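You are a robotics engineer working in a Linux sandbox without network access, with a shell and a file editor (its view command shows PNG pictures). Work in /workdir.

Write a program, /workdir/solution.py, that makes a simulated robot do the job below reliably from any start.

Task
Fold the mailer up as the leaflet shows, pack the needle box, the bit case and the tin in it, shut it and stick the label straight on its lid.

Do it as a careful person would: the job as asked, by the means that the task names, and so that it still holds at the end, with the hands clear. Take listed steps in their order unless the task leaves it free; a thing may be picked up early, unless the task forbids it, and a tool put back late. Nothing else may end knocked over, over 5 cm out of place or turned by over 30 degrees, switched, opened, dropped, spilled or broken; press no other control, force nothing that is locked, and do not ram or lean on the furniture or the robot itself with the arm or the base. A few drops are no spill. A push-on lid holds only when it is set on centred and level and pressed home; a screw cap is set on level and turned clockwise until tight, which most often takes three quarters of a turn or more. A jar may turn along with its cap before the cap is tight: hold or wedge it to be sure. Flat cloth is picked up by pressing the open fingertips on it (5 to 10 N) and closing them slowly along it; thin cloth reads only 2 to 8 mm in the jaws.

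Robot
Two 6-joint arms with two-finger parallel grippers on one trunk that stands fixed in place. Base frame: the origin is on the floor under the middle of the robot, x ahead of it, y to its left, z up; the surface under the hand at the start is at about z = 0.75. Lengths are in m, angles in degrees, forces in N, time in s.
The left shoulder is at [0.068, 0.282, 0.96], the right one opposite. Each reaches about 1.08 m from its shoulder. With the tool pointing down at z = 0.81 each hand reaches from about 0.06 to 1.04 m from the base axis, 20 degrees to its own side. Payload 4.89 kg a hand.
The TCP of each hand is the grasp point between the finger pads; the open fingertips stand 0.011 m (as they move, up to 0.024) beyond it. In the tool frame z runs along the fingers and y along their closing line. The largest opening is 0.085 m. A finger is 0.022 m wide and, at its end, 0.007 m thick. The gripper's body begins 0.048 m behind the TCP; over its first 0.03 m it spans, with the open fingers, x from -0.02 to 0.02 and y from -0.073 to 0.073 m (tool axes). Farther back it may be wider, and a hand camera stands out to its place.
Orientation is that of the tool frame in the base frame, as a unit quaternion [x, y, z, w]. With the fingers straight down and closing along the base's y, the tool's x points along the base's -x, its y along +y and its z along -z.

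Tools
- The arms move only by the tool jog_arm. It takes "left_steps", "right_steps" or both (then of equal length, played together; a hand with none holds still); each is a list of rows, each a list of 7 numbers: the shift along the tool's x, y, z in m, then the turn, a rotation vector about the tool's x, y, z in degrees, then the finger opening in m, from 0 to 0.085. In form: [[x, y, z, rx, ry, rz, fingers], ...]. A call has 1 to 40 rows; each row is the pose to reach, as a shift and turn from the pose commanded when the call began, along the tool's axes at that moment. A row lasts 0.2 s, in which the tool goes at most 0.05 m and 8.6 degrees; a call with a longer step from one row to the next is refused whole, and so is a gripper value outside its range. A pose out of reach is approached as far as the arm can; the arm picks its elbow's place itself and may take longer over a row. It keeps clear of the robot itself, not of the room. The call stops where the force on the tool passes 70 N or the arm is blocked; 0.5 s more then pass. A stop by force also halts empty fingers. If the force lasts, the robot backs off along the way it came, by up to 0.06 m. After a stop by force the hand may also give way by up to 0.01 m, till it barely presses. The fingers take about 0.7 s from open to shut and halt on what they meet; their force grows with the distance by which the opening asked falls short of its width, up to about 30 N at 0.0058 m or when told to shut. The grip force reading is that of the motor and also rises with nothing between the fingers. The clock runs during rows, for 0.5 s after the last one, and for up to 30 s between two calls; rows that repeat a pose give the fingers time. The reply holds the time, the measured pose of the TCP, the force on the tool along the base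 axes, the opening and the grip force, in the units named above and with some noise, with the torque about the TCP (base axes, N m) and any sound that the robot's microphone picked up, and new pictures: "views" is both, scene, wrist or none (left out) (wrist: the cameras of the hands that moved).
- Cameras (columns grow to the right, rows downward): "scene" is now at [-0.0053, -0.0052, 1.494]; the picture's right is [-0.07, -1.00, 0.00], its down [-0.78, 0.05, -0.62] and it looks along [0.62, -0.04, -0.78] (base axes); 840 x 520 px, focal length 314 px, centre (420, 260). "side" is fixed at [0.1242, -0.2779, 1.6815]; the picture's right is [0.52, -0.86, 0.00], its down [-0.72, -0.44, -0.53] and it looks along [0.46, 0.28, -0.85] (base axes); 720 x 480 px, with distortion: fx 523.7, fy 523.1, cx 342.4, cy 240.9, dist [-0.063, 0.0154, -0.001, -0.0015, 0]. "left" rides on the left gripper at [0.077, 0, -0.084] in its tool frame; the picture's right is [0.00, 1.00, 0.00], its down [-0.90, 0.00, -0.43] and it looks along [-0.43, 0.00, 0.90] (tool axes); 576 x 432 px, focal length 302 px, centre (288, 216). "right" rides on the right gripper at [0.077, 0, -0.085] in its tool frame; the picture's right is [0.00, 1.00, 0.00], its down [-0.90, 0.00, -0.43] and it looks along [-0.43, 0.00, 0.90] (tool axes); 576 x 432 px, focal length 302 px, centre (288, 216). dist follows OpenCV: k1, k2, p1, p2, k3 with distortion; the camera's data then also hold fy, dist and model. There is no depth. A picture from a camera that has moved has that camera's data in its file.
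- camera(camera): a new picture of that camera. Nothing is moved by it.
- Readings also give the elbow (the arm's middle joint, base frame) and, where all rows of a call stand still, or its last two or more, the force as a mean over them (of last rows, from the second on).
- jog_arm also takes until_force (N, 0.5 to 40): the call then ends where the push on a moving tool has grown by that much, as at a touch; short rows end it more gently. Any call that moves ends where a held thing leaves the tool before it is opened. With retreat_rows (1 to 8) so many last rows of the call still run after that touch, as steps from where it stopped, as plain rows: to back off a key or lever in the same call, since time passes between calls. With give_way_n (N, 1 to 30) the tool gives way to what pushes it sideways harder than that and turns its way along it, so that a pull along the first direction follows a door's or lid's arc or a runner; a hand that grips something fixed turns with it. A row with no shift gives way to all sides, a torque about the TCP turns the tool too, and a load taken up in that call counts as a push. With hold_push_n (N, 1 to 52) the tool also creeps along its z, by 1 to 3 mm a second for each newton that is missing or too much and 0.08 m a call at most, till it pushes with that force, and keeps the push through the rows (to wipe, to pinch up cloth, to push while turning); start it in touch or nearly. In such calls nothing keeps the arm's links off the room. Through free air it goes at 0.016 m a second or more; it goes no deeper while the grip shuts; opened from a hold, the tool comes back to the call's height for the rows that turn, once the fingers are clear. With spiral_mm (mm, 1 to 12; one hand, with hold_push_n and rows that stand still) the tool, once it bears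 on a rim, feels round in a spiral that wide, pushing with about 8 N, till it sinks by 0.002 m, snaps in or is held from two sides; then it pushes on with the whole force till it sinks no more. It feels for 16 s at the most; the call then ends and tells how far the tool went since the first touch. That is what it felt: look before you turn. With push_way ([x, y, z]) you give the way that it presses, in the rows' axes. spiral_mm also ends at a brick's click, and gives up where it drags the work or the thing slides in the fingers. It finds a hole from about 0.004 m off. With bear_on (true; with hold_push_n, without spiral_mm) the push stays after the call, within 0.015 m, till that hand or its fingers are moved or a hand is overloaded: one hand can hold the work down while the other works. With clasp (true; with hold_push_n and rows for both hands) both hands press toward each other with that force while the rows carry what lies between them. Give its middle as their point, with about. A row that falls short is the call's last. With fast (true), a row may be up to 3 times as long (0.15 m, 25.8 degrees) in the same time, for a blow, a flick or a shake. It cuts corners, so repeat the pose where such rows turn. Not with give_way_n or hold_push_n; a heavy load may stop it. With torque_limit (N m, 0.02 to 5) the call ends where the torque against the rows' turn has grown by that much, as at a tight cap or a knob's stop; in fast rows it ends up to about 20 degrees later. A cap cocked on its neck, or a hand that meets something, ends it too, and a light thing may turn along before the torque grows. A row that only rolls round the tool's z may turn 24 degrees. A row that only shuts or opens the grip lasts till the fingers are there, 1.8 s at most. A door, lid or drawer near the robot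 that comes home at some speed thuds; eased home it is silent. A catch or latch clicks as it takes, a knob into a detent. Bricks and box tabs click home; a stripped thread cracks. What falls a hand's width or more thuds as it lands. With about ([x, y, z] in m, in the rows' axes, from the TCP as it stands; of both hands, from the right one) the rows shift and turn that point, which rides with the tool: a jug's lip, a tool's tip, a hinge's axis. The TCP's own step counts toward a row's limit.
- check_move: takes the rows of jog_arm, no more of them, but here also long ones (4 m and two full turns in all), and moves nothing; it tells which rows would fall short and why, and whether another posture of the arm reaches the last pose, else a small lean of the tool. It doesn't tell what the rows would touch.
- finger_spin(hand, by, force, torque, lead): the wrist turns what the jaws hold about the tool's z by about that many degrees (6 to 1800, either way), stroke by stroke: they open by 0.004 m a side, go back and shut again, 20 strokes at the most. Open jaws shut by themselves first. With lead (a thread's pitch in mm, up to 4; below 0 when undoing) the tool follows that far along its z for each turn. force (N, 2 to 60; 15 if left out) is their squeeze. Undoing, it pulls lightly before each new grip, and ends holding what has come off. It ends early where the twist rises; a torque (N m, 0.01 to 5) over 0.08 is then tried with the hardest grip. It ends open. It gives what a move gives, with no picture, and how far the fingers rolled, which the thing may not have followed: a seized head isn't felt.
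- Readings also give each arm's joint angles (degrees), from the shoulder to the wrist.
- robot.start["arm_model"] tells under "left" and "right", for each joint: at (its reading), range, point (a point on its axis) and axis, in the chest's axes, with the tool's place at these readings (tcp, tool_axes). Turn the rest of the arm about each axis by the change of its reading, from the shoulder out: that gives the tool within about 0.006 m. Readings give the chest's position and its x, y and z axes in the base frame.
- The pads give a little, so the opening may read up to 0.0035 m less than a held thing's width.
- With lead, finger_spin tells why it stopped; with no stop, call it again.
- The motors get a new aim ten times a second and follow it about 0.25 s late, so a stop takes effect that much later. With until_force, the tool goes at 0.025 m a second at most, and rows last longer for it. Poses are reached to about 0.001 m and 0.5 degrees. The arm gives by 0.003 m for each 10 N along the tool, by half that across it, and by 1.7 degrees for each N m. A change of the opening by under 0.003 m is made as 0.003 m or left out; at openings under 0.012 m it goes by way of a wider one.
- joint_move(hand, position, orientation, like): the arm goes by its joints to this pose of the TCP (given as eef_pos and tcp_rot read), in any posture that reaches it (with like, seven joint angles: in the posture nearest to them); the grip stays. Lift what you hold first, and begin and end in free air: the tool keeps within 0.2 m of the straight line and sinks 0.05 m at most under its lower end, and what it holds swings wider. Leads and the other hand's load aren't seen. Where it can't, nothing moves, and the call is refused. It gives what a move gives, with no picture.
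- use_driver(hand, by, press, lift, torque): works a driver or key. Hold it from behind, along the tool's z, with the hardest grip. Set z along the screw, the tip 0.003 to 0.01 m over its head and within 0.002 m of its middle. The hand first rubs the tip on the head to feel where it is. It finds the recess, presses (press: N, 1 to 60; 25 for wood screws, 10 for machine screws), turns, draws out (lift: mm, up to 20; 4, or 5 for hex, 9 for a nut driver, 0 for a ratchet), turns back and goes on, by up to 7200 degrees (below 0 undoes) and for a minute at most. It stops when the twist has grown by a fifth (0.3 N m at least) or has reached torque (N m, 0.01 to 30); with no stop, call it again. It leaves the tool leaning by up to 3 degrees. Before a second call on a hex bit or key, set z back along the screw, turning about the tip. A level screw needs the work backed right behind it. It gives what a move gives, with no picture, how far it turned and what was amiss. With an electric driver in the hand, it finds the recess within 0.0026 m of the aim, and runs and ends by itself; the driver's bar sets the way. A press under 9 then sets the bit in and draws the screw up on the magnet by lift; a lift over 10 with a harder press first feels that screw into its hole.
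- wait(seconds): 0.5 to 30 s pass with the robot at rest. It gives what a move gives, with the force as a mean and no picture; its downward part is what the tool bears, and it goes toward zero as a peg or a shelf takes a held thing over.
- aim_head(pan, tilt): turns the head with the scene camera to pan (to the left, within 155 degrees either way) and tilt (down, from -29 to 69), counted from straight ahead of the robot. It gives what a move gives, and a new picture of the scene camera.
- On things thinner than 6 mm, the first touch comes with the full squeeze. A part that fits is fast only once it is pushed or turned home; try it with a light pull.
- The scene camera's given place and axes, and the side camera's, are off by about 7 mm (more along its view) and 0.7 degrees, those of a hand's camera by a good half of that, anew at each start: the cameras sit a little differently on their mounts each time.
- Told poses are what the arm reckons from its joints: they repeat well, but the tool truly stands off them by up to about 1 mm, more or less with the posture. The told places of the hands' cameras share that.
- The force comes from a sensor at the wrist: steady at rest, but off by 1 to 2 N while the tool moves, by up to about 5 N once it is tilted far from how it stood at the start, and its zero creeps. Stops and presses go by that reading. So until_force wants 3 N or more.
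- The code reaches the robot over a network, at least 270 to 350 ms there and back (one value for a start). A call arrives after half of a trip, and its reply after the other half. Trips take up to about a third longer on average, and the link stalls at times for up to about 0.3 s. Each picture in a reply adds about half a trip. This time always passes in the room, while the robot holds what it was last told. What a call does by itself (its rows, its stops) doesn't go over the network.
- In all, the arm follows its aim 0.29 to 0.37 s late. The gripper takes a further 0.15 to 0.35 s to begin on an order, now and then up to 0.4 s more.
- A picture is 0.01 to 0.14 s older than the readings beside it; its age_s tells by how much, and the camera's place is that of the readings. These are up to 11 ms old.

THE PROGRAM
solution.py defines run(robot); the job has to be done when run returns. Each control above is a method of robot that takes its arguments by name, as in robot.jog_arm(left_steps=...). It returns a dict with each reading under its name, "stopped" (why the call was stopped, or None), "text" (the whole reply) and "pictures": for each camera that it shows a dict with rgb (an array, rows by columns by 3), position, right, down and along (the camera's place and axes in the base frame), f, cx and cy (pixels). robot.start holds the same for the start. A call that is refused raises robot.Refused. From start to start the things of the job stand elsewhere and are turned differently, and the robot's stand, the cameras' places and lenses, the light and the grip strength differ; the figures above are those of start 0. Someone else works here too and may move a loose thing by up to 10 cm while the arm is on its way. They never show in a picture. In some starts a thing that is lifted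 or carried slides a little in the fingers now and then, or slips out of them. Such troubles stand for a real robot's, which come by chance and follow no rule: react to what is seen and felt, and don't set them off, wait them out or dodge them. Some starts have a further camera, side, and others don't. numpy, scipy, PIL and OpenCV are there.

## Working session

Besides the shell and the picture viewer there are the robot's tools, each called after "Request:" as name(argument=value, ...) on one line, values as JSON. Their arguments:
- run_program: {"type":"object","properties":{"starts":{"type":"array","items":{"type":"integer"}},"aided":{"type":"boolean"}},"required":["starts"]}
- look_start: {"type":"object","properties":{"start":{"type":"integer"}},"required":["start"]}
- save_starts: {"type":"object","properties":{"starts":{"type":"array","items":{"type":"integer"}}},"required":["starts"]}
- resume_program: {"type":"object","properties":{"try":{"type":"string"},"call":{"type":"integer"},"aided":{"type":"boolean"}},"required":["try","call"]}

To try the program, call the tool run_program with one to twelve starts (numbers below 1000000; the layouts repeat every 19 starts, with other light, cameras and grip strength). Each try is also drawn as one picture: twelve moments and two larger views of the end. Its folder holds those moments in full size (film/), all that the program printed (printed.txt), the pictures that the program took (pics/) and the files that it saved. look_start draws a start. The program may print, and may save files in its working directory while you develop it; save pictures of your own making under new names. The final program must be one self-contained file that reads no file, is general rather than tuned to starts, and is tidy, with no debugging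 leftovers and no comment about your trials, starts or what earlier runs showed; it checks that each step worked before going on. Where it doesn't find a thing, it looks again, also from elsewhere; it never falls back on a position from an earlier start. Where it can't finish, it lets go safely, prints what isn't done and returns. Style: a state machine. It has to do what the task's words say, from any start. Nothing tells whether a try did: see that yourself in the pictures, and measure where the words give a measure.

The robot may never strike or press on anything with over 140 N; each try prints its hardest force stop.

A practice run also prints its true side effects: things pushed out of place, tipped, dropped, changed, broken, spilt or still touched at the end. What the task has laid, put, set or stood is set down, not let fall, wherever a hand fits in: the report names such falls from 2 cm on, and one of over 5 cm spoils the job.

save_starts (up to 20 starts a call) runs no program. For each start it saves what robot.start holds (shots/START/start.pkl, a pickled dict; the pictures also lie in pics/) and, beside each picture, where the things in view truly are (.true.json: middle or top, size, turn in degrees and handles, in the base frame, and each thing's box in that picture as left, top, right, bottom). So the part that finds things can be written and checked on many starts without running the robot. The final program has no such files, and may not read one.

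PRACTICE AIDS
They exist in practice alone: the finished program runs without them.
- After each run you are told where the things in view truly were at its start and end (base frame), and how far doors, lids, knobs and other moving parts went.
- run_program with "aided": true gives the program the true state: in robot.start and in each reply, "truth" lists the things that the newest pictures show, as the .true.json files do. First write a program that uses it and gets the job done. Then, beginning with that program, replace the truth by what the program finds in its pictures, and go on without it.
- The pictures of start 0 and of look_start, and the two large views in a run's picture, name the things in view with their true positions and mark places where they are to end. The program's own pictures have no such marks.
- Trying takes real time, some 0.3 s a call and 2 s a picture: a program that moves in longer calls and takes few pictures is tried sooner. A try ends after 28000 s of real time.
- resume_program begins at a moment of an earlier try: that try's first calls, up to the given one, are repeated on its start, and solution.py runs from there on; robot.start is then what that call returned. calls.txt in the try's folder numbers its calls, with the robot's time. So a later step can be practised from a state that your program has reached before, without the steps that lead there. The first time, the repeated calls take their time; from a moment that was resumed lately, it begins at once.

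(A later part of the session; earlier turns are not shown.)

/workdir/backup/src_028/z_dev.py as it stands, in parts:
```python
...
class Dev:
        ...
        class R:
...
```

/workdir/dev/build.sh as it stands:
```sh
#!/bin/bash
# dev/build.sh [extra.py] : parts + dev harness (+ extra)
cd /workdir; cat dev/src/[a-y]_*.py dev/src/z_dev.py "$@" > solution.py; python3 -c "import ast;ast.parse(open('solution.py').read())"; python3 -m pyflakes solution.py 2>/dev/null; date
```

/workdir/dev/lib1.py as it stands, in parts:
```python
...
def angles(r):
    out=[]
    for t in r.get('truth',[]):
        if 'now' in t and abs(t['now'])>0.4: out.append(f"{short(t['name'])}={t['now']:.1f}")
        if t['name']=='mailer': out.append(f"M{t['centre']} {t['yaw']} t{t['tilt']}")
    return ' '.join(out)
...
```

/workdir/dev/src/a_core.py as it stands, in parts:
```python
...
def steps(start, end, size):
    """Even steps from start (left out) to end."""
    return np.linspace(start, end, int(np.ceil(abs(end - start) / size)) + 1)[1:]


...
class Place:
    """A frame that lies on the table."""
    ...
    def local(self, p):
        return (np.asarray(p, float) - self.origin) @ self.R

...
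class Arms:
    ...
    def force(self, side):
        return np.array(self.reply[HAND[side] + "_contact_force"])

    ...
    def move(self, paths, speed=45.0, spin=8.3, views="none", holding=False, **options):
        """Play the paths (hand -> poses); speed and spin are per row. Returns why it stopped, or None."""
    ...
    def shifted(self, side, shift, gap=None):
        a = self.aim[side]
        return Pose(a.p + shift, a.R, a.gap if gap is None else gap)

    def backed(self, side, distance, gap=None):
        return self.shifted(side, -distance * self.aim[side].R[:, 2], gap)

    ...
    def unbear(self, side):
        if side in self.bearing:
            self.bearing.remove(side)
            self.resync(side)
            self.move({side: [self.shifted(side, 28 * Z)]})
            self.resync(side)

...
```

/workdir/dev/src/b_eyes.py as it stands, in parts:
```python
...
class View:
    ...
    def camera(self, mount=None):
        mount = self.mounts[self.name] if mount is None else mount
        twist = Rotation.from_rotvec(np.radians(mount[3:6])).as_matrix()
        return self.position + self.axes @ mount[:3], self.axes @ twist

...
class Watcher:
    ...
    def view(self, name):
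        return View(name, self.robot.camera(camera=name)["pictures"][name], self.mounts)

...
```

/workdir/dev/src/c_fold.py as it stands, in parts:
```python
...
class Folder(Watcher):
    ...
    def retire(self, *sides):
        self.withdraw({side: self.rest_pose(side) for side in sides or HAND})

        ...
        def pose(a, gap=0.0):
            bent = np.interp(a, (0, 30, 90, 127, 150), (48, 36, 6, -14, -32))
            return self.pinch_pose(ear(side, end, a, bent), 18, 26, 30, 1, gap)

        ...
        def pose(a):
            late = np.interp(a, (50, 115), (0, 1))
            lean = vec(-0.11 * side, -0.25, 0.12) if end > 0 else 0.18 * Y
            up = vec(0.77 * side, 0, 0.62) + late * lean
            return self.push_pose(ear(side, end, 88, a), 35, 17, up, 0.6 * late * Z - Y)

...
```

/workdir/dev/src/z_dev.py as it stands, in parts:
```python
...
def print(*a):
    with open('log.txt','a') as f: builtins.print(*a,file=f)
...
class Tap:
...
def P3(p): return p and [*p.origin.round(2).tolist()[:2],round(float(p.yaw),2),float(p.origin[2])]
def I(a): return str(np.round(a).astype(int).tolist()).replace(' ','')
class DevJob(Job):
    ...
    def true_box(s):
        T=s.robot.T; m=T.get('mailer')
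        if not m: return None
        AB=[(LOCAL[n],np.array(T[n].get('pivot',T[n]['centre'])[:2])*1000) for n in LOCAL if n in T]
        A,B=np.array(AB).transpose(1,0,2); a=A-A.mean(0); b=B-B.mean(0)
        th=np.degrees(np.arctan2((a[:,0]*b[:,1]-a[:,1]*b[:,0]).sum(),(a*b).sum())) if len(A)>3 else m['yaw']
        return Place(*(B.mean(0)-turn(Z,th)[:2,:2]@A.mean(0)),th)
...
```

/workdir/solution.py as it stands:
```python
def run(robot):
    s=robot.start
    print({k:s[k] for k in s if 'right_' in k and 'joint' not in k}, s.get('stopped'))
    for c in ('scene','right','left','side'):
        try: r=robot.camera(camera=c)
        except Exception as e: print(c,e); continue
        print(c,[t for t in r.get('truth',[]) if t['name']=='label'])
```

Request:
resume_program(try="039_start51", call=463, aided=true)

```text
start 51: the program ran to its end; ended at 945 s after 4 calls; force stops 0; side effects: sk label is still touched; sk box lid is still touched; picture: runs/043_start51/film.png
truly, at the start (base frame, m): mailer middle [0.49, -0.159, 0.752], turned -126.0 degrees; needle box middle [0.393, 0.087, 0.759], turned 7.0 degrees; mailer inside top [0.493, -0.162, 0.753], turned -126.0 degrees; bit case middle [0.557, 0.31, 0.758], turned -174.0 degrees; tin middle [0.641, 0.129, 0.758], turned 26.0 degrees; label middle [0.438, -0.462, 0.826], turned -98.0 degrees; mailer right lid wing middle [0.564, -0.353, 0.751], turned to 0.0 degrees (shut 90.0, open 0.0); mailer right back ear middle [0.489, -0.306, 0.752], turned to -0.0 degrees (shut 90.0, open 0.0); label feeder middle [0.498, -0.47, 0.787], turned -98.0 degrees; mailer lid middle [0.631, -0.263, 0.751], turned to 0.0 degrees (shut 90.0, open 0.0); mailer back wall middle [0.561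, -0.211, 0.752], turned to 0.0 degrees (shut 90.0, open 0.0); mailer right outer wall middle [0.412, -0.266, 0.752], turned to 0.0 degrees (shut 90.0, open 0.0); mailer right wall top middle [0.389, -0.296, 0.752], turned to -0.0 degrees (shut 90.0, open 0.0); mailer tuck flap middle [0.697, -0.312, 0.751], turned to 0.0 degrees (shut 90.0, open 0.0); mailer right inner wall middle [0.368, -0.326, 0.752], turned to -0.0 degrees (shut 90.0, open 0.0); mailer left lid wing middle [0.697, -0.172, 0.751], turned to 0.0 degrees (shut 90.0, open 0.0)
truly, at the end (base frame, m): mailer middle [0.471, 0.122, 0.751], turned -92.0 degrees; label middle [0.468, 0.103, 0.811], turned -92.0 degrees; mailer lid middle [0.471, 0.122, 0.817], turned to 91.5 degrees (shut 90.0, open 0.0); mailer right wall top middle [0.468, 0.027, 0.82], turned to 85.3 degrees (shut 90.0, open 0.0); mailer right lid wing middle [0.47, 0.036, 0.792], turned to 92.4 degrees (shut 90.0, open 0.0); mailer right front ear middle [0.437, 0.028, 0.784], turned to 89.8 degrees (shut 90.0, open 0.0); mailer right inner wall middle [0.468, 0.03, 0.787], turned to 94.0 degrees (shut 90.0, open 0.0); mailer right outer wall middle [0.468, 0.023, 0.786], turned to 89.6 degrees (shut 90.0, open 0.0); mailer tuck flap middle [0.42, 0.123, 0.784], turned to 88.1 degrees (shut 90.0, open 0.0); mailer front wall middle [0.417, 0.124, 0.785], turned to 89.3 degrees (shut 90.0, open 0.0); mailer back wall middle [0.524, 0.12, 0.786], turned to 91.0 degrees (shut 90.0, open 0.0); mailer left wall top middle [0.474, 0.217, 0.82], turned to 89.8 degrees (shut 90.0, open 0.0); mailer left inner wall middle [0.474, 0.213, 0.786], turned to 89.6 degrees (shut 90.0, open 0.0); mailer left outer wall middle [0.474, 0.22, 0.786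], turned to 89.6 degrees (shut 90.0, open 0.0)
truly, parts that move: mailer right lid wing turns from 90 (shut) to 0 (open) degrees: 0 at the start, 0 to 92.4 on the way, 92.4 at the end; mailer right back ear turns from 90 (shut) to 0 (open) degrees: -0 at the start, -0 to -0 on the way, -0 at the end; mailer lid turns from 90 (shut) to 0 (open) degrees: 0 at the start, 0 to 91.5 on the way, 91.5 at the end; mailer back wall turns from 90 (shut) to 0 (open) degrees: 0 at the start, 0 to 91 on the way, 91 at the end; mailer right outer wall turns from 90 (shut) to 0 (open) degrees: 0 at the start, 0 to 89.6 on the way, 89.6 at the end; mailer right wall top turns from 90 (shut) to 0 (open) degrees: -0 at the start, -0 to 85.4 on the way, 85.3 at the end; mailer tuck flap turns from 90 (shut) to 0 (open) degrees: 0 at the start, 0 to 88.1 on the way, 88.1 at the end; mailer right inner wall turns from 90 (shut) to 0 (open) degrees: -0 at the start, -0 to 94 on the way, 94 at the end
{'right_eef_pos': [0.4447, 0.0311, 0.8535], 'right_tcp_rot': [0.076, 0.91, 0.377, 0.155], 'right_contact_force': [-0.9, -0.2, 0.3], 'right_ft_torque': [-0.08, -0.01, -0.11], 'right_finger_gap': 0.014, 'right_gripper_force': 0.0, 'right_elbow': [0.252, -0.3218, 1.326]} None
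scene [{'name': 'label', 'centre': [0.468, 0.103, 0.811], 'size': [0.09, 0.044, 0.0], 'yaw': -92.0, 'tilt': 4, 'foot_top_z': [0.802, 0.82]}]
right [{'name': 'label', 'centre': [0.468, 0.103, 0.811], 'size': [0.09, 0.044, 0.0], 'yaw': -92.0, 'tilt': 4, 'foot_top_z': [0.802, 0.82]}]
left [{'name': 'label', 'centre': [0.468, 0.103, 0.811], 'size': [0.09, 0.044, 0.0], 'yaw': -92.0, 'tilt': 4, 'foot_top_z': [0.802, 0.82]}]
side [{'name': 'label', 'centre': [0.468, 0.103, 0.811], 'size': [0.09, 0.044, 0.0], 'yaw': -92.0, 'tilt': 4, 'foot_top_z': [0.802, 0.82]}]
```

```bash
cd /workdir && ls runs/04[0-3]_start51/pics | grep png | tr '\n' ' '; python3 dev/mont.py -c 3 runs/041_start51/pics/*_right.png runs/042_start51/pics/*_right.png runs/043_start51/pics/*_right.png 2>&1 | tail -2; cat dev/mont.py
```

```text
509_scene.png 510_right.png 511_left.png 512_side.png 511_scene.png 512_right.png 513_left.png 514_side.png 518_scene.png 519_right.png 520_left.png 521_side.png 521_scene.png 522_right.png 523_left.png 524_side.png import sys
from PIL import Image, ImageDraw
def mont(files,out,cols=3,rot=True,scale=1.0):
    ims=[]
    for f in files:
        im=Image.open(f).convert('RGB')
        if rot and ('_left' in f or '_right' in f): im=im.rotate(180)
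        if scale!=1: im=im.resize((int(im.width*scale),int(im.height*scale)),Image.LANCZOS)
        d=ImageDraw.Draw(im); d.rectangle((0,0,110,12),fill='black'); d.text((2,0),f.split('/')[-1],fill='yellow'); ims.append(im)
    W=max(i.width for i in ims);H=max(i.height for i in ims)
    o=Image.new('RGB',(W*min(cols,len(ims)),H*((len(ims)+cols-1)//cols)))
    for i,im in enumerate(ims): o.paste(im,((i%cols)*W,(i//cols)*H))
    o.save(out)
if __name__=='__main__':
    a=sys.argv[1:]; cols=3; scale=1.0; rot=True
    while a[0].startswith('-'):
        if a[0]=='-c': cols=int(a[1]); a=a[2:]
        elif a[0]=='-s': scale=float(a[1]); a=a[2:]
        elif a[0]=='-n': rot=False; a=a[1:]
    mont(a,'/tmp/m.png',cols,rot,scale)
```

```bash
cd /workdir && python3 dev/mont.py -c 3 runs/04{1,2,3}_start51/pics/*_right.png runs/04{1,2,3}_start51/pics/*_left.png
```

```text
(no output)
```

View /tmp/m.png

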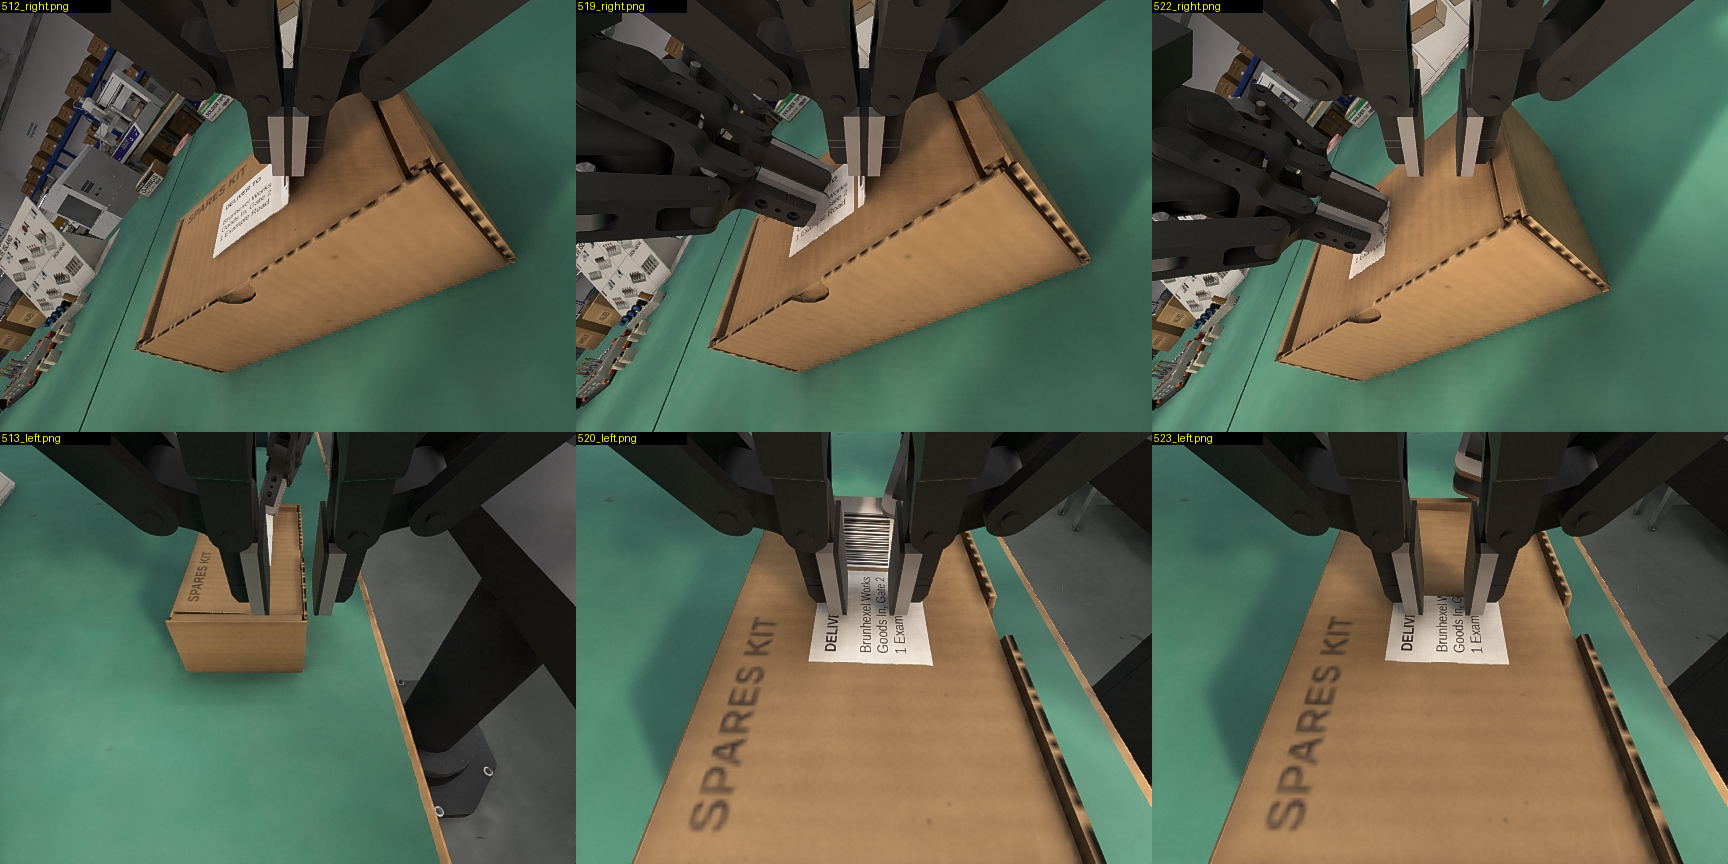

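```bash
cd /workdir && python3 - <<'E'
from PIL import Image
import glob
ims=[]
for r in ('041','042','043'):
    f=glob.glob(f'runs/{r}_start51/pics/*_right.png')[0]; ims.append(Image.open(f).rotate(180).crop((170,110,350,290)).resize((540,540),Image.LANCZOS))
for r in ('041','042','043'):
    f=glob.glob(f'runs/{r}_start51/pics/*_left.png')[0]; ims.append(Image.open(f).rotate(180).crop((198,50,378,240)).resize((540,540),Image.LANCZOS))
o=Image.new('RGB',(1620,1080))
for i,im in enumerate(ims): o.paste(im,(540*(i%3),540*(i//3)))
o.save('/tmp/m.png')
E
```

```text
(no output)
```

View /tmp/m.png

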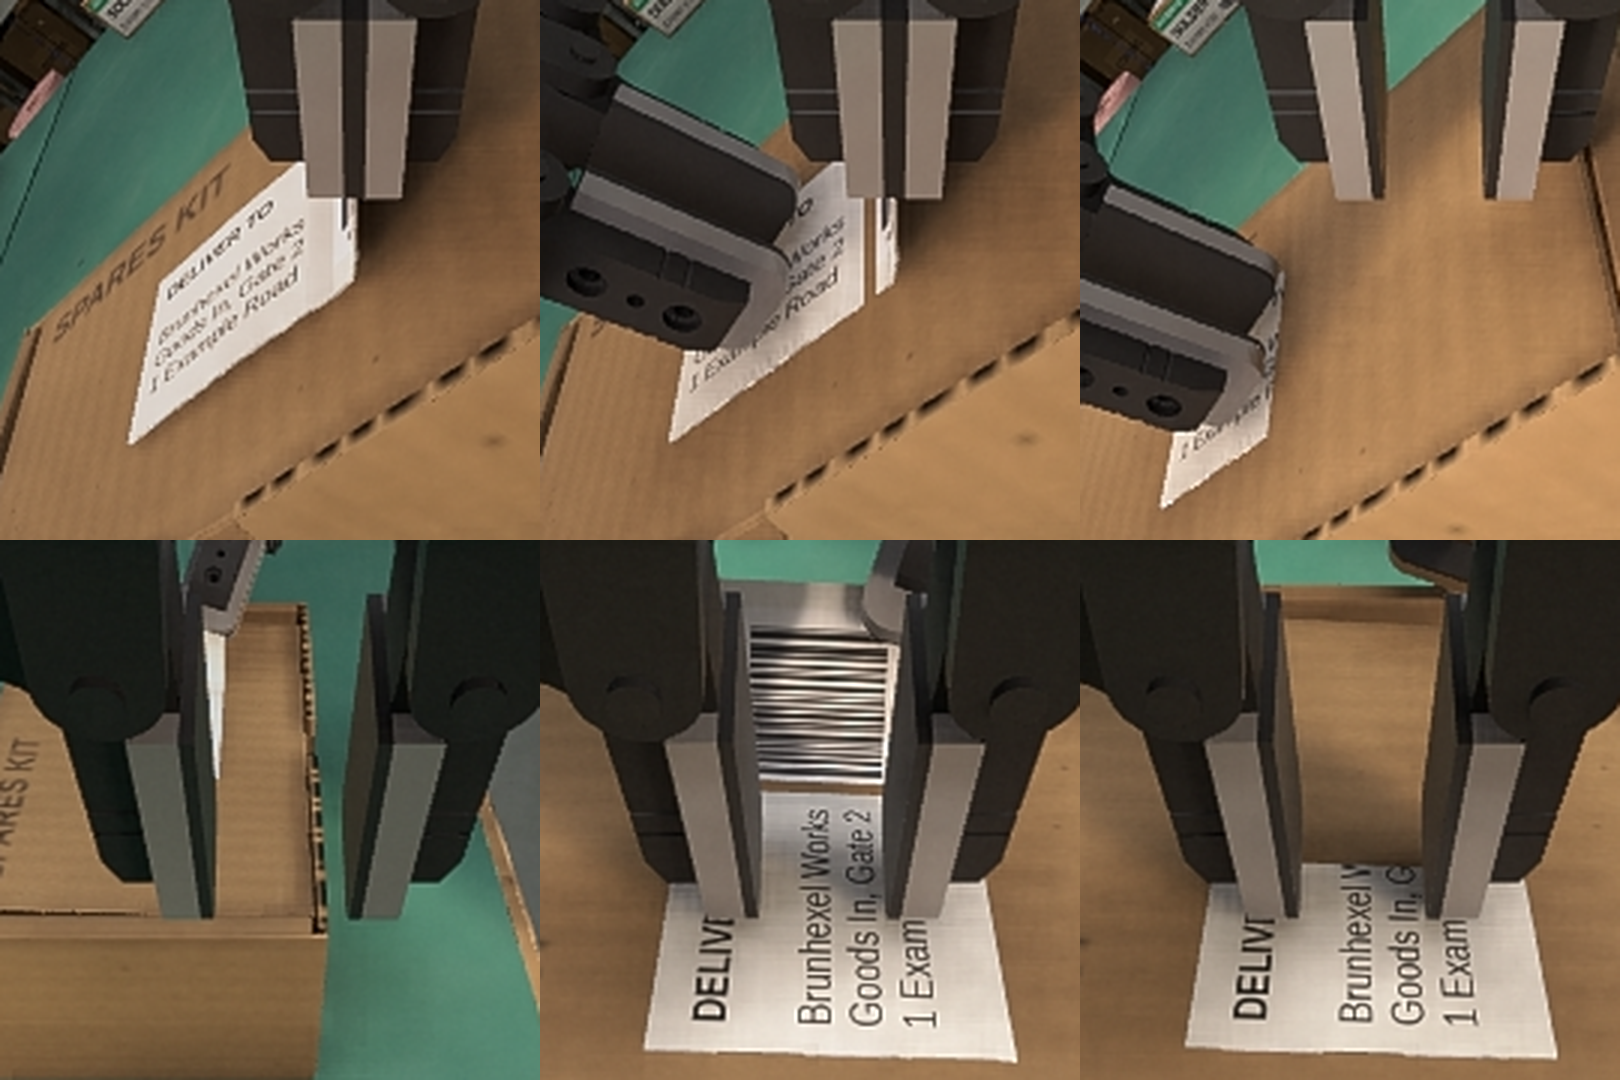

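Request:
resume_program(try="039_start51", call=462, aided=true)

```text
start 51: the program ran to its end; ended at 941 s after 4 calls; force stops 0; side effects: sk label is still touched; sk box lid is still touched; picture: runs/044_start51/film.png
truly, at the start (base frame, m): mailer middle [0.49, -0.159, 0.752], turned -126.0 degrees; needle box middle [0.393, 0.087, 0.759], turned 7.0 degrees; mailer inside top [0.493, -0.162, 0.753], turned -126.0 degrees; bit case middle [0.557, 0.31, 0.758], turned -174.0 degrees; tin middle [0.641, 0.129, 0.758], turned 26.0 degrees; label middle [0.438, -0.462, 0.826], turned -98.0 degrees; mailer right lid wing middle [0.564, -0.353, 0.751], turned to 0.0 degrees (shut 90.0, open 0.0); mailer right back ear middle [0.489, -0.306, 0.752], turned to -0.0 degrees (shut 90.0, open 0.0); label feeder middle [0.498, -0.47, 0.787], turned -98.0 degrees; mailer lid middle [0.631, -0.263, 0.751], turned to 0.0 degrees (shut 90.0, open 0.0); mailer back wall middle [0.561, -0.211, 0.752], turned to 0.0 degrees (shut 90.0, open 0.0); mailer right outer wall middle [0.412, -0.266, 0.752], turned to 0.0 degrees (shut 90.0, open 0.0); mailer right wall top middle [0.389, -0.296, 0.752], turned to -0.0 degrees (shut 90.0, open 0.0); mailer tuck flap middle [0.697, -0.312, 0.751], turned to 0.0 degrees (shut 90.0, open 0.0); mailer right inner wall middle [0.368, -0.326, 0.752], turned to -0.0 degrees (shut 90.0, open 0.0); mailer left lid wing middle [0.697, -0.172, 0.751], turned to 0.0 degrees (shut 90.0, open 0.0)
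truly, at the end (base frame, m): mailer middle [0.471, 0.122, 0.751], turned -92.0 degrees; label middle [0.468, 0.105, 0.829], turned -92.0 degrees; mailer lid middle [0.471, 0.122, 0.817], turned to 91.5 degrees (shut 90.0, open 0.0); mailer right wall top middle [0.468, 0.027, 0.82], turned to 85.3 degrees (shut 90.0, open 0.0); mailer right lid wing middle [0.47, 0.036, 0.792], turned to 92.4 degrees (shut 90.0, open 0.0); mailer right inner wall middle [0.468, 0.03, 0.787], turned to 94.0 degrees (shut 90.0, open 0.0); mailer right front ear middle [0.437, 0.028, 0.784], turned to 89.8 degrees (shut 90.0, open 0.0); mailer tuck flap middle [0.42, 0.123, 0.784], turned to 88.1 degrees (shut 90.0, open 0.0); mailer right outer wall middle [0.468, 0.023, 0.786], turned to 89.6 degrees (shut 90.0, open 0.0); mailer front wall middle [0.417, 0.124, 0.785], turned to 89.3 degrees (shut 90.0, open 0.0); mailer back wall middle [0.524, 0.12, 0.786], turned to 91.0 degrees (shut 90.0, open 0.0); mailer left wall top middle [0.474, 0.217, 0.82], turned to 89.8 degrees (shut 90.0, open 0.0); mailer left inner wall middle [0.474, 0.213, 0.786], turned to 89.6 degrees (shut 90.0, open 0.0); mailer left outer wall middle [0.474, 0.22, 0.786], turned to 89.6 degrees (shut 90.0, open 0.0)
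truly, parts that move: mailer right lid wing turns from 90 (shut) to 0 (open) degrees: 0 at the start, 0 to 92.4 on the way, 92.4 at the end; mailer right back ear turns from 90 (shut) to 0 (open) degrees: -0 at the start, -0 to -0 on the way, -0 at the end; mailer lid turns from 90 (shut) to 0 (open) degrees: 0 at the start, 0 to 91.5 on the way, 91.5 at the end; mailer back wall turns from 90 (shut) to 0 (open) degrees: 0 at the start, 0 to 91 on the way, 91 at the end; mailer right outer wall turns from 90 (shut) to 0 (open) degrees: 0 at the start, 0 to 89.6 on the way, 89.6 at the end; mailer right wall top turns from 90 (shut) to 0 (open) degrees: -0 at the start, -0 to 85.4 on the way, 85.3 at the end; mailer tuck flap turns from 90 (shut) to 0 (open) degrees: 0 at the start, 0 to 88.1 on the way, 88.1 at the end; mailer right inner wall turns from 90 (shut) to 0 (open) degrees: -0 at the start, -0 to 94 on the way, 94 at the end
{'right_eef_pos': [0.4455, 0.0608, 0.8531], 'right_tcp_rot': [0.077, 0.91, 0.376, 0.155], 'right_contact_force': [-1.1, -0.6, -0.4], 'right_mean force': [-1.24, -0.6, -0.18], 'right_ft_torque': [0.04, -0.07, -0.14], 'right_finger_gap': 0.014, 'right_gripper_force': 0.1, 'right_elbow': [0.254, -0.3041, 1.3202]} None
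scene [{'name': 'label', 'centre': [0.468, 0.105, 0.829], 'size': [0.09, 0.044, 0.0], 'yaw': -92.0, 'tilt': 3, 'foot_top_z': [0.818, 0.841]}]
right [{'name': 'label', 'centre': [0.468, 0.105, 0.829], 'size': [0.09, 0.044, 0.0], 'yaw': -92.0, 'tilt': 3, 'foot_top_z': [0.818, 0.841]}]
left [{'name': 'label', 'centre': [0.468, 0.105, 0.829], 'size': [0.09, 0.044, 0.0], 'yaw': -92.0, 'tilt': 3, 'foot_top_z': [0.818, 0.841]}]
side [{'name': 'label', 'centre': [0.468, 0.105, 0.829], 'size': [0.09, 0.044, 0.0], 'yaw': -92.0, 'tilt': 3, 'foot_top_z': [0.818, 0.841]}]
```

```bash
cd /workdir && cat > dev/x_base.py <<'E'

# ---- experiment frame
class Exp(DevJob):
    def look(s,text,cam='left'):
        s.robot.T={}; s.robot.camera(camera=cam); l=s.robot.T.get('label'); a=s.arms
        o=l and f"lab{I(s.box.local(np.array(l['centre'])*1000))} y{l['yaw']-s.box.yaw:.0f} t{l['tilt']} z{I(np.array(l['foot_top_z'])*1000-820)}"
        builtins.print(text,'R'+I(s.box.local(a.tip(1))),I(a.force(1)@s.box.R),'L'+I(s.box.local(a.tip(-1))),I(a.force(-1)@s.box.R),o)
def setup(robot,box,label_yaw):
    global AIDED
    AIDED=False; j=Exp(Tap(robot)); j.box=box; j.slant=float(np.clip(-25-0.8*(label_yaw+90),-35,0))
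    j.angles={('wall',1):88,('wall',-1):88,'flap':88,'lid':91}
    for s in HAND: j.angles.update({('ear',s,1):90,('ear',s,-1):90,('outer',s):90,('roll',s):180,('wing',s):90})
    return j
B51=Place(469.32,122.27,-91.95); Y51=-97.64
E
cat > dev/x1.py <<'E'
def run(robot):
    j=setup(robot,B51,Y51); a=j.arms; a.bearing.add(-1); a.aim[1]=a.aim[1]._replace(gap=14); a.aim[-1]=a.aim[-1]._replace(gap=18)
    j.look('open')
    for k in range(10):
        a.go(1,a.shifted(1,3*j.box.R[:,0]),speed=2); j.look(f'draw {3*k+3}')
    a.go(1,a.backed(1,60)); j.look('backed')
    a.unbear(-1); j.look('unbear')
    j.retire(); j.look('retired','scene')
E
dev/build.sh dev/x_base.py dev/x1.py
```

```text
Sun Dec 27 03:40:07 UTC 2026
```

Request:
resume_program(try="039_start51", call=462, aided=true)

```text
start 51: the program ran to its end; ended at 965 s after 27 calls; force stops 0; side effects: none; picture: runs/045_start51/film.png
truly, at the start (base frame, m): mailer middle [0.49, -0.159, 0.752], turned -126.0 degrees; needle box middle [0.393, 0.087, 0.759], turned 7.0 degrees; mailer inside top [0.493, -0.162, 0.753], turned -126.0 degrees; bit case middle [0.557, 0.31, 0.758], turned -174.0 degrees; tin middle [0.641, 0.129, 0.758], turned 26.0 degrees; label middle [0.438, -0.462, 0.826], turned -98.0 degrees; mailer right lid wing middle [0.564, -0.353, 0.751], turned to 0.0 degrees (shut 90.0, open 0.0); mailer right back ear middle [0.489, -0.306, 0.752], turned to -0.0 degrees (shut 90.0, open 0.0); label feeder middle [0.498, -0.47, 0.787], turned -98.0 degrees; mailer lid middle [0.631, -0.263, 0.751], turned to 0.0 degrees (shut 90.0, open 0.0); mailer back wall middle [0.561, -0.211, 0.752], turned to 0.0 degrees (shut 90.0, open 0.0); mailer right outer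 wall middle [0.412, -0.266, 0.752], turned to 0.0 degrees (shut 90.0, open 0.0); mailer right wall top middle [0.389, -0.296, 0.752], turned to -0.0 degrees (shut 90.0, open 0.0); mailer tuck flap middle [0.697, -0.312, 0.751], turned to 0.0 degrees (shut 90.0, open 0.0); mailer right inner wall middle [0.368, -0.326, 0.752], turned to -0.0 degrees (shut 90.0, open 0.0); mailer left lid wing middle [0.697, -0.172, 0.751], turned to 0.0 degrees (shut 90.0, open 0.0)
truly, at the end (base frame, m): label middle [0.468, 0.101, 0.82], turned -92.0 degrees; mailer right wall top middle [0.468, 0.027, 0.82], turned to 85.3 degrees (shut 90.0, open 0.0); mailer left wall top middle [0.474, 0.217, 0.82], turned to 89.7 degrees (shut 90.0, open 0.0); mailer right outer wall middle [0.468, 0.023, 0.786], turned to 89.6 degrees (shut 90.0, open 0.0); mailer left outer wall middle [0.474, 0.22, 0.786], turned to 89.6 degrees (shut 90.0, open 0.0); mailer right lid wing middle [0.47, 0.036, 0.792], turned to 92.4 degrees (shut 90.0, open 0.0); mailer right inner wall middle [0.468, 0.03, 0.787], turned to 94.1 degrees (shut 90.0, open 0.0); mailer left inner wall middle [0.474, 0.213, 0.786], turned to 89.7 degrees (shut 90.0, open 0.0); mailer lid middle [0.471, 0.122, 0.817], turned to 91.5 degrees (shut 90.0, open 0.0); mailer front wall middle [0.417, 0.124, 0.785], turned to 89.3 degrees (shut 90.0, open 0.0); mailer tuck flap middle [0.42, 0.123, 0.784], turned to 88.1 degrees (shut 90.0, open 0.0); mailer back wall middle [0.524, 0.12, 0.786], turned to 91.0 degrees (shut 90.0, open 0.0); label feeder middle [0.498, -0.47, 0.787], turned -98.0 degrees
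truly, parts that move: mailer right lid wing turns from 90 (shut) to 0 (open) degrees: 0 at the start, 0 to 92.4 on the way, 92.4 at the end; mailer right back ear turns from 90 (shut) to 0 (open) degrees: -0 at the start, -0 to -0 on the way, -0 at the end; mailer lid turns from 90 (shut) to 0 (open) degrees: 0 at the start, 0 to 91.5 on the way, 91.5 at the end; mailer back wall turns from 90 (shut) to 0 (open) degrees: 0 at the start, 0 to 91 on the way, 91 at the end; mailer right outer wall turns from 90 (shut) to 0 (open) degrees: 0 at the start, 0 to 89.6 on the way, 89.6 at the end; mailer right wall top turns from 90 (shut) to 0 (open) degrees: -0 at the start, -0 to 85.4 on the way, 85.3 at the end; mailer tuck flap turns from 90 (shut) to 0 (open) degrees: 0 at the start, 0 to 88.1 on the way, 88.1 at the end; mailer right inner wall turns from 90 (shut) to 0 (open) degrees: -0 at the start, -0 to 94.1 on the way, 94.1 at the end
open R[46,-14,87] [1,-1,0] L[8,1,72] [1,-2,7] lab[17,-1,79] y-0 t3 z[-2,21]
draw 3 R[49,-14,87] [0,-2,0] L[8,1,72] [1,-2,7] lab[18,-1,78] y-0 t3 z[-2,19]
draw 6 R[52,-14,87] [0,-1,0] L[8,1,72] [0,-2,8] lab[18,-1,78] y-0 t3 z[-2,18]
draw 9 R[54,-14,87] [0,-1,0] L[8,1,72] [0,-2,7] lab[19,-1,77] y-0 t3 z[-2,16]
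draw 12 R[57,-14,87] [0,-1,0] L[8,1,72] [0,-2,7] lab[19,-1,76] y-0 t3 z[-2,14]
draw 15 R[60,-15,87] [1,0,0] L[8,1,72] [1,-2,7] lab[21,-1,70] y-0 t3 z[-2,2]
draw 18 R[63,-14,87] [0,-1,0] L[8,1,72] [1,-1,7] lab[21,-1,70] y-0 t3 z[-2,2]
draw 21 R[67,-14,87] [0,-1,0] L[8,1,72] [0,-2,7] lab[21,-1,70] y-0 t3 z[-2,2]
draw 24 R[70,-14,87] [0,-1,0] L[8,1,72] [1,-2,7] lab[21,-1,70] y-0 t3 z[-2,2]
draw 27 R[72,-14,87] [0,-1,0] L[8,1,72] [1,-2,7] lab[21,-1,70] y-0 t3 z[-2,2]
draw 30 R[75,-14,87] [0,-1,0] L[8,1,72] [1,-2,7] lab[21,-1,70] y-0 t3 z[-2,2]
backed R[116,-34,127] [0,-1,0] L[8,1,72] [0,-2,8] lab[21,-1,70] y-0 t3 z[-2,2]
unbear R[115,-33,127] [0,-1,0] L[8,0,96] [1,-1,-2] lab[21,-1,70] y-0 t3 z[-2,2]
retired R[224,-46,190] [0,-1,-1] L[-225,-44,191] [1,-1,-1] lab[21,-1,70] y-0 t3 z[-2,2]
```

```bash
cd /workdir && cat > dev/x1.py <<'E'
def run(robot):
    j=setup(robot,B51,Y51); a=j.arms; a.bearing.add(-1); a.aim[1]=a.aim[1]._replace(gap=14); a.aim[-1]=a.aim[-1]._replace(gap=18)
    a.go(1,a.shifted(1,30*j.box.R[:,0]),speed=2); j.look('drawn')
    a.go(1,a.backed(1,60)); j.look('backed')
    a.unbear(-1); j.look('unbear')
    j.retire(); j.look('retired','scene')
E
dev/build.sh dev/x_base.py dev/x1.py
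```

```text
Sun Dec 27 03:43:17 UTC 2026
```

Request:
resume_program(try="039_start51", call=462, aided=true)

```text
start 51: the program ran to its end; ended at 951 s after 8 calls; force stops 0; side effects: none; picture: runs/046_start51/film.png
truly, at the start (base frame, m): mailer middle [0.49, -0.159, 0.752], turned -126.0 degrees; needle box middle [0.393, 0.087, 0.759], turned 7.0 degrees; mailer inside top [0.493, -0.162, 0.753], turned -126.0 degrees; bit case middle [0.557, 0.31, 0.758], turned -174.0 degrees; tin middle [0.641, 0.129, 0.758], turned 26.0 degrees; label middle [0.438, -0.462, 0.826], turned -98.0 degrees; mailer right lid wing middle [0.564, -0.353, 0.751], turned to 0.0 degrees (shut 90.0, open 0.0); mailer right back ear middle [0.489, -0.306, 0.752], turned to -0.0 degrees (shut 90.0, open 0.0); label feeder middle [0.498, -0.47, 0.787], turned -98.0 degrees; mailer lid middle [0.631, -0.263, 0.751], turned to 0.0 degrees (shut 90.0, open 0.0); mailer back wall middle [0.561, -0.211, 0.752], turned to 0.0 degrees (shut 90.0, open 0.0); mailer right outer wall middle [0.412, -0.266, 0.752], turned to 0.0 degrees (shut 90.0, open 0.0); mailer right wall top middle [0.389, -0.296, 0.752], turned to -0.0 degrees (shut 90.0, open 0.0); mailer tuck flap middle [0.697, -0.312, 0.751], turned to 0.0 degrees (shut 90.0, open 0.0); mailer right inner wall middle [0.368, -0.326, 0.752], turned to -0.0 degrees (shut 90.0, open 0.0); mailer left lid wing middle [0.697, -0.172, 0.751], turned to 0.0 degrees (shut 90.0, open 0.0)
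truly, at the end (base frame, m): mailer middle [0.471, 0.122, 0.751], turned -92.0 degrees; label middle [0.468, 0.101, 0.82], turned -92.0 degrees; mailer right wall top middle [0.468, 0.027, 0.82], turned to 85.3 degrees (shut 90.0, open 0.0); mailer left wall top middle [0.474, 0.217, 0.82], turned to 89.8 degrees (shut 90.0, open 0.0); mailer right outer wall middle [0.468, 0.023, 0.786], turned to 89.6 degrees (shut 90.0, open 0.0); mailer left outer wall middle [0.474, 0.22, 0.786], turned to 89.6 degrees (shut 90.0, open 0.0); mailer right lid wing middle [0.47, 0.036, 0.792], turned to 92.4 degrees (shut 90.0, open 0.0); mailer right inner wall middle [0.468, 0.03, 0.787], turned to 94.0 degrees (shut 90.0, open 0.0); mailer left inner wall middle [0.474, 0.213, 0.786], turned to 89.6 degrees (shut 90.0, open 0.0); mailer lid middle [0.471, 0.122, 0.817], turned to 91.5 degrees (shut 90.0, open 0.0); mailer front wall middle [0.417, 0.124, 0.785], turned to 89.3 degrees (shut 90.0, open 0.0); mailer tuck flap middle [0.42, 0.123, 0.784], turned to 88.1 degrees (shut 90.0, open 0.0); mailer back wall middle [0.524, 0.12, 0.786], turned to 91.0 degrees (shut 90.0, open 0.0); label feeder middle [0.498, -0.47, 0.787], turned -98.0 degrees
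truly, parts that move: mailer right lid wing turns from 90 (shut) to 0 (open) degrees: 0 at the start, 0 to 92.4 on the way, 92.4 at the end; mailer right back ear turns from 90 (shut) to 0 (open) degrees: -0 at the start, -0 to -0 on the way, -0 at the end; mailer lid turns from 90 (shut) to 0 (open) degrees: 0 at the start, 0 to 91.5 on the way, 91.5 at the end; mailer back wall turns from 90 (shut) to 0 (open) degrees: 0 at the start, 0 to 91 on the way, 91 at the end; mailer right outer wall turns from 90 (shut) to 0 (open) degrees: 0 at the start, 0 to 89.6 on the way, 89.6 at the end; mailer right wall top turns from 90 (shut) to 0 (open) degrees: -0 at the start, -0 to 85.4 on the way, 85.3 at the end; mailer tuck flap turns from 90 (shut) to 0 (open) degrees: 0 at the start, 0 to 88.1 on the way, 88.1 at the end; mailer right inner wall turns from 90 (shut) to 0 (open) degrees: -0 at the start, -0 to 94 on the way, 94 at the end
drawn R[75,-15,87] [0,-1,1] L[8,1,72] [0,-2,8] lab[21,-1,70] y-0 t3 z[-2,2]
backed R[116,-34,126] [0,0,0] L[8,1,72] [0,-1,7] lab[21,-1,70] y-0 t3 z[-2,2]
unbear R[115,-34,126] [1,-1,0] L[8,0,96] [1,-1,-1] lab[21,-1,70] y-0 t3 z[-2,2]
retired R[225,-46,190] [0,-1,-1] L[-225,-44,191] [1,-2,-1] lab[21,-1,70] y-0 t3 z[-2,2]
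```

```bash
cd /workdir && cat > dev/x1.py <<'E'
def run(robot):
    j=setup(robot,B51,Y51); a=j.arms; a.bearing.add(-1); a.aim[1]=a.aim[1]._replace(gap=14); a.aim[-1]=a.aim[-1]._replace(gap=18)
    a.go(1,a.shifted(1,7*Z-5*j.box.R[:,0]),speed=2); j.look('raised')
    a.go(1,a.shifted(1,35*j.box.R[:,0]),speed=2); j.look('drawn')
    a.go(1,a.backed(1,60)); j.look('backed')
    a.unbear(-1); j.look('unbear')
    j.retire(); j.look('retired','scene')
E
dev/build.sh dev/x_base.py dev/x1.py
```

```text
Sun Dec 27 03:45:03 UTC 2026
```

Request:
resume_program(try="039_start51", call=462, aided=true)

```text
start 51: the program ran to its end; ended at 954 s after 10 calls; force stops 0; side effects: none; picture: runs/047_start51/film.png
truly, at the start (base frame, m): mailer middle [0.49, -0.159, 0.752], turned -126.0 degrees; needle box middle [0.393, 0.087, 0.759], turned 7.0 degrees; mailer inside top [0.493, -0.162, 0.753], turned -126.0 degrees; bit case middle [0.557, 0.31, 0.758], turned -174.0 degrees; tin middle [0.641, 0.129, 0.758], turned 26.0 degrees; label middle [0.438, -0.462, 0.826], turned -98.0 degrees; mailer right lid wing middle [0.564, -0.353, 0.751], turned to 0.0 degrees (shut 90.0, open 0.0); mailer right back ear middle [0.489, -0.306, 0.752], turned to -0.0 degrees (shut 90.0, open 0.0); label feeder middle [0.498, -0.47, 0.787], turned -98.0 degrees; mailer lid middle [0.631, -0.263, 0.751], turned to 0.0 degrees (shut 90.0, open 0.0); mailer back wall middle [0.561, -0.211, 0.752], turned to 0.0 degrees (shut 90.0, open 0.0); mailer right outer wall middle [0.412, -0.266, 0.752], turned to 0.0 degrees (shut 90.0, open 0.0); mailer right wall top middle [0.389, -0.296, 0.752], turned to -0.0 degrees (shut 90.0, open 0.0); mailer tuck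 flap middle [0.697, -0.312, 0.751], turned to 0.0 degrees (shut 90.0, open 0.0); mailer right inner wall middle [0.368, -0.326, 0.752], turned to -0.0 degrees (shut 90.0, open 0.0); mailer left lid wing middle [0.697, -0.172, 0.751], turned to 0.0 degrees (shut 90.0, open 0.0)
truly, at the end (base frame, m): label middle [0.468, 0.101, 0.819], turned -92.0 degrees; mailer right wall top middle [0.468, 0.027, 0.82], turned to 85.3 degrees (shut 90.0, open 0.0); mailer left wall top middle [0.474, 0.217, 0.82], turned to 89.8 degrees (shut 90.0, open 0.0); mailer right outer wall middle [0.468, 0.023, 0.786], turned to 89.6 degrees (shut 90.0, open 0.0); mailer left outer wall middle [0.474, 0.22, 0.786], turned to 89.6 degrees (shut 90.0, open 0.0); mailer right lid wing middle [0.47, 0.036, 0.792], turned to 92.4 degrees (shut 90.0, open 0.0); mailer right inner wall middle [0.468, 0.03, 0.787], turned to 94.1 degrees (shut 90.0, open 0.0); mailer left inner wall middle [0.474, 0.213, 0.786], turned to 89.6 degrees (shut 90.0, open 0.0); mailer lid middle [0.471, 0.122, 0.817], turned to 91.5 degrees (shut 90.0, open 0.0); mailer front wall middle [0.417, 0.124, 0.785], turned to 89.3 degrees (shut 90.0, open 0.0); mailer tuck flap middle [0.42, 0.123, 0.784], turned to 88.1 degrees (shut 90.0, open 0.0); mailer back wall middle [0.524, 0.12, 0.786], turned to 91.0 degrees (shut 90.0, open 0.0); label feeder middle [0.498, -0.47, 0.787], turned -98.0 degrees
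truly, parts that move: mailer right lid wing turns from 90 (shut) to 0 (open) degrees: 0 at the start, 0 to 92.4 on the way, 92.4 at the end; mailer right back ear turns from 90 (shut) to 0 (open) degrees: -0 at the start, -0 to -0 on the way, -0 at the end; mailer lid turns from 90 (shut) to 0 (open) degrees: 0 at the start, 0 to 91.5 on the way, 91.5 at the end; mailer back wall turns from 90 (shut) to 0 (open) degrees: 0 at the start, 0 to 91 on the way, 91 at the end; mailer right outer wall turns from 90 (shut) to 0 (open) degrees: 0 at the start, 0 to 89.6 on the way, 89.6 at the end; mailer right wall top turns from 90 (shut) to 0 (open) degrees: -0 at the start, -0 to 85.4 on the way, 85.3 at the end; mailer tuck flap turns from 90 (shut) to 0 (open) degrees: 0 at the start, 0 to 88.1 on the way, 88.1 at the end; mailer right inner wall turns from 90 (shut) to 0 (open) degrees: -0 at the start, -0 to 94.1 on the way, 94.1 at the end
raised R[41,-14,94] [0,-1,0] L[8,1,72] [0,-1,7] lab[12,-1,83] y-0 t3 z[-2,28]
drawn R[76,-15,94] [0,0,0] L[8,1,72] [1,-2,8] lab[21,-1,69] y-0 t3 z[-2,1]
backed R[116,-34,134] [0,-1,0] L[8,1,72] [-1,-1,9] lab[21,-1,69] y-0 t3 z[-2,1]
unbear R[115,-33,134] [1,0,0] L[8,0,96] [1,-1,-2] lab[21,-1,69] y-0 t3 z[-2,1]
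retired R[224,-46,190] [0,0,0] L[-225,-44,191] [1,-2,-2] lab[21,-1,69] y-0 t3 z[-2,1]
```

```bash
cd /workdir; for d in runs/038_* runs/039_*; do if [ $(wc -l < $d/printed.txt) -gt 1 ]; then echo "== $d"; head -4 $d/printed.txt | cut -c1-330; fi; done; grep -n "" runs/038_start48/calls.txt | sed -n 1,3p; grep -v "jog_arm$\|camera$\|wait$" runs/038_start48/calls.txt | head
```

```text
== runs/038_start39
Could not press the label on: the holding hand finds nothing to press on
The mailer is folded, packed, shut and labelled.
== runs/038_start43
Could not pack the bit case: stopped in row 14 (left hand): the held thing left the tool; the commanded pose is now the measured one
The mailer is folded, packed, shut and labelled.
== runs/038_start45
Could not roll and lock the right wall: the panel is not between the jaws
The mailer is folded, packed, shut and labelled.
== runs/038_start47
Could not move the things out of the way: stopped in row 7 (left hand): the held thing left the tool; the commanded pose is now the measured one
The mailer is folded, packed, shut and labelled.
== runs/038_start48
Could not move the things out of the way: the bit case is not where it was
Could not raise the back wall: stopped in row 30 (left hand): the force on the tool passed its limit at 70 N (the readings are from after the stop); the commanded pose is now the measured one
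The mailer is folded, packed, shut and labelled.
== runs/039_start51
Could not lay the label on the lid: the label is not on the lid
Could not lay the label on the lid: the label is not on the feeder
Could not lay the label on the lid: the label is not on the feeder
Could not lay the label on the lid: the label is not on the feeder
== runs/039_start53
Could not pack the bit case: stopped in row 6 (left hand): the held thing left the tool; the commanded pose is now the measured one
The mailer is folded, packed, shut and labelled.
== runs/039_start54
Could not slide the blank to a free place: stopped in row 17 (right hand): the force on the tool passed its limit at 70 N (the readings are from after the stop); the commanded pose is now the measured one
The mailer is folded, packed, shut and labelled.
== runs/039_start55
Could not pack the tin: stopped in row 7 (left hand): the held thing left the tool; the commanded pose is now the measured one
The mailer is folded, packed, shut and labelled.
== runs/039_start58
Could not roll and lock the right wall: the panel is not between the jaws
The mailer is folded, packed, shut and labelled.
== runs/039_start61
Could not raise the back wall: stopped in row 30 (left hand): the force on the tool passed its limit at 70 N (the readings are from after the stop); the commanded pose is now the measured one
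Could not pack the needle box: stopped in row 5 (left hand): the held thing left the tool; the commanded pose is now the measured one
Could not pack the needle box: stopped in row 13 (left hand): the held thing left the tool; the commanded pose is now the measured one
The mailer is folded, packed, shut and labelled.
1:1 3.2 s jog_arm
2:2 4.7 s aim_head
3:3 5.3 s camera
2 4.7 s aim_head
```

```bash
cd /workdir && python3 - <<'E'
for d in ('038_start48','039_start61'):
    L=[l.split() for l in open(f'runs/{d}/calls.txt')]
    w=[i for i,l in enumerate(L) if l[3]=='wait']
    print(d,w[:3]); i=w[0]
    print(' '.join(f"{l[0]}:{l[3][0]}{float(l[1])-float(p[1]):.1f}" for p,l in zip(L[i:i+45],L[i+1:i+46])))
L=[l.split() for l in open('runs/039_start54/calls.txt')]
w=[i for i,l in enumerate(L) if l[3]=='wait'][0]
print(' '.join(f"{l[0]}:{l[3][0]}{float(l[1])-float(p[1]):.1f}" for p,l in zip(L[max(0,w-75):w],L[max(0,w-75)+1:w+1])))
E
```

```text
038_start48 [105, 148, 166]
107:j4.6 108:j2.2 109:j1.6 110:j3.8 111:c0.4 112:c0.6 113:c0.6 114:c0.9 115:c0.6 116:c0.6 117:j3.6 118:j1.2 119:j4.0 120:c0.4 121:c0.5 122:j3.1 123:j3.5 124:j2.1 125:j6.8 126:j2.6 127:j1.2 128:j4.5 129:c0.3 130:c0.6 131:c0.7 132:j3.8 133:j4.0 134:c0.4 135:c0.6 136:j2.4 137:j2.4 138:j1.9 139:j8.6 140:j1.8 141:j5.4 142:j2.8 143:j3.2 144:j1.3 145:j1.8 146:j1.3 147:j3.6 148:j6.2 149:w9.0 150:j4.4 151:j2.2
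039_start61 [132, 174, 193]
134:j3.6 135:j2.2 136:j1.5 137:j3.8 138:c0.3 139:c0.5 140:c0.6 141:c0.9 142:c0.5 143:c0.5 144:j3.8 145:j3.9 146:c0.4 147:c0.5 148:j2.5 149:j3.5 150:j1.9 151:j6.8 152:j2.4 153:j1.4 154:j4.6 155:c0.5 156:c0.5 157:c0.5 158:j3.7 159:j4.0 160:c0.3 161:c0.5 162:j2.4 163:j3.5 164:j1.7 165:j7.7 166:j1.8 167:j5.5 168:j2.9 169:j3.4 170:j1.3 171:j1.8 172:j1.2 173:j3.7 174:j6.3 175:w8.9 176:j5.0 177:j2.0 178:j1.5
37:j1.4 38:j3.5 39:j2.0 40:j1.8 41:j1.5 42:j2.1 43:c0.3 44:j3.6 45:j1.2 46:c0.3 47:j1.5 48:c0.3 49:j1.3 50:j1.8 51:j2.7 52:j1.4 53:j3.9 54:j2.1 55:j1.8 56:j1.5 57:j2.9 58:c0.4 59:j1.5 60:c0.4 61:j3.7 62:c0.4 63:c0.5 64:c0.5 65:j2.6 66:c0.4 67:j1.9 68:j2.0 69:j1.5 70:j4.1 71:j2.7 72:j2.8 73:j2.3 74:j3.4 75:c0.3 76:j3.4 77:c0.3 78:c0.5 79:c0.5 80:j2.7 81:c0.3 82:j2.0 83:j1.9 84:j1.5 85:j6.7 86:j1.8 87:j2.2 88:c0.3 89:c0.5 90:c0.5 91:c0.6 92:c0.5 93:c0.5 94:j3.5 95:j3.8 96:c0.3 97:c0.5 98:j2.4 99:j2.1 100:j1.1 101:j1.8 102:j7.6 103:j1.8 104:j2.5 105:j2.7 106:j3.1 107:j1.1 108:j1.1 109:j3.7 110:j6.2 111:w8.8
```

```bash
cd /workdir && cat > dev/x2.py <<'E'
def run(robot):
    global AIDED
    AIDED=False; j=Exp(Tap(robot)); a=j.arms; a.bearing.add(1); a.aim[-1]=a.aim[-1]._replace(gap=0)
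    floor=a.tip(-1)[2]-TABLE-0.2
    j.view('scene'); j.box=j.true_box(); builtins.print(P3(j.box),floor,I(j.box.local(a.tip(-1))))
    panel_at=partial(ear,-1,1,0); flat=panel_at(0)
    def against(an,squeeze,floor): return j.box.pose(panel_at(an).at(EAR-squeeze,27,-CARD/2)+5.3*flat.u+floor*Z,Z,-Y)
    A=[(0,s) for s in(-1,1,3,5,5)]+[(an,np.interp(an,(0,15,38,62),(5,6,6,2))) for an in(1,2.5,4.5,*steps(4.5,50,3.5),*steps(50,96,6))]
    P=[against(an,s,floor-np.interp(an,(38,62,90),(0,4,12))) for an,s in A]
    last=0
    for k in (16,21,23,24,25,26,27,28,29):
        st=a.move({-1:P[last:k]}); last=k; j.robot.T={}; j.view('scene'); t=j.robot.T.get('mailer left back ear')
        builtins.print(k,round(A[k-1][0]),I(j.box.local(a.tip(-1))),I(a.force(-1)@j.box.R),I(a.force(1)@j.box.R),t and t['now'],st and st[:40])
        if st: break
    j.view('right'); j.view('left')
E
dev/build.sh dev/x_base.py dev/x2.py
```

```text
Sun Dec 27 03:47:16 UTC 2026
```

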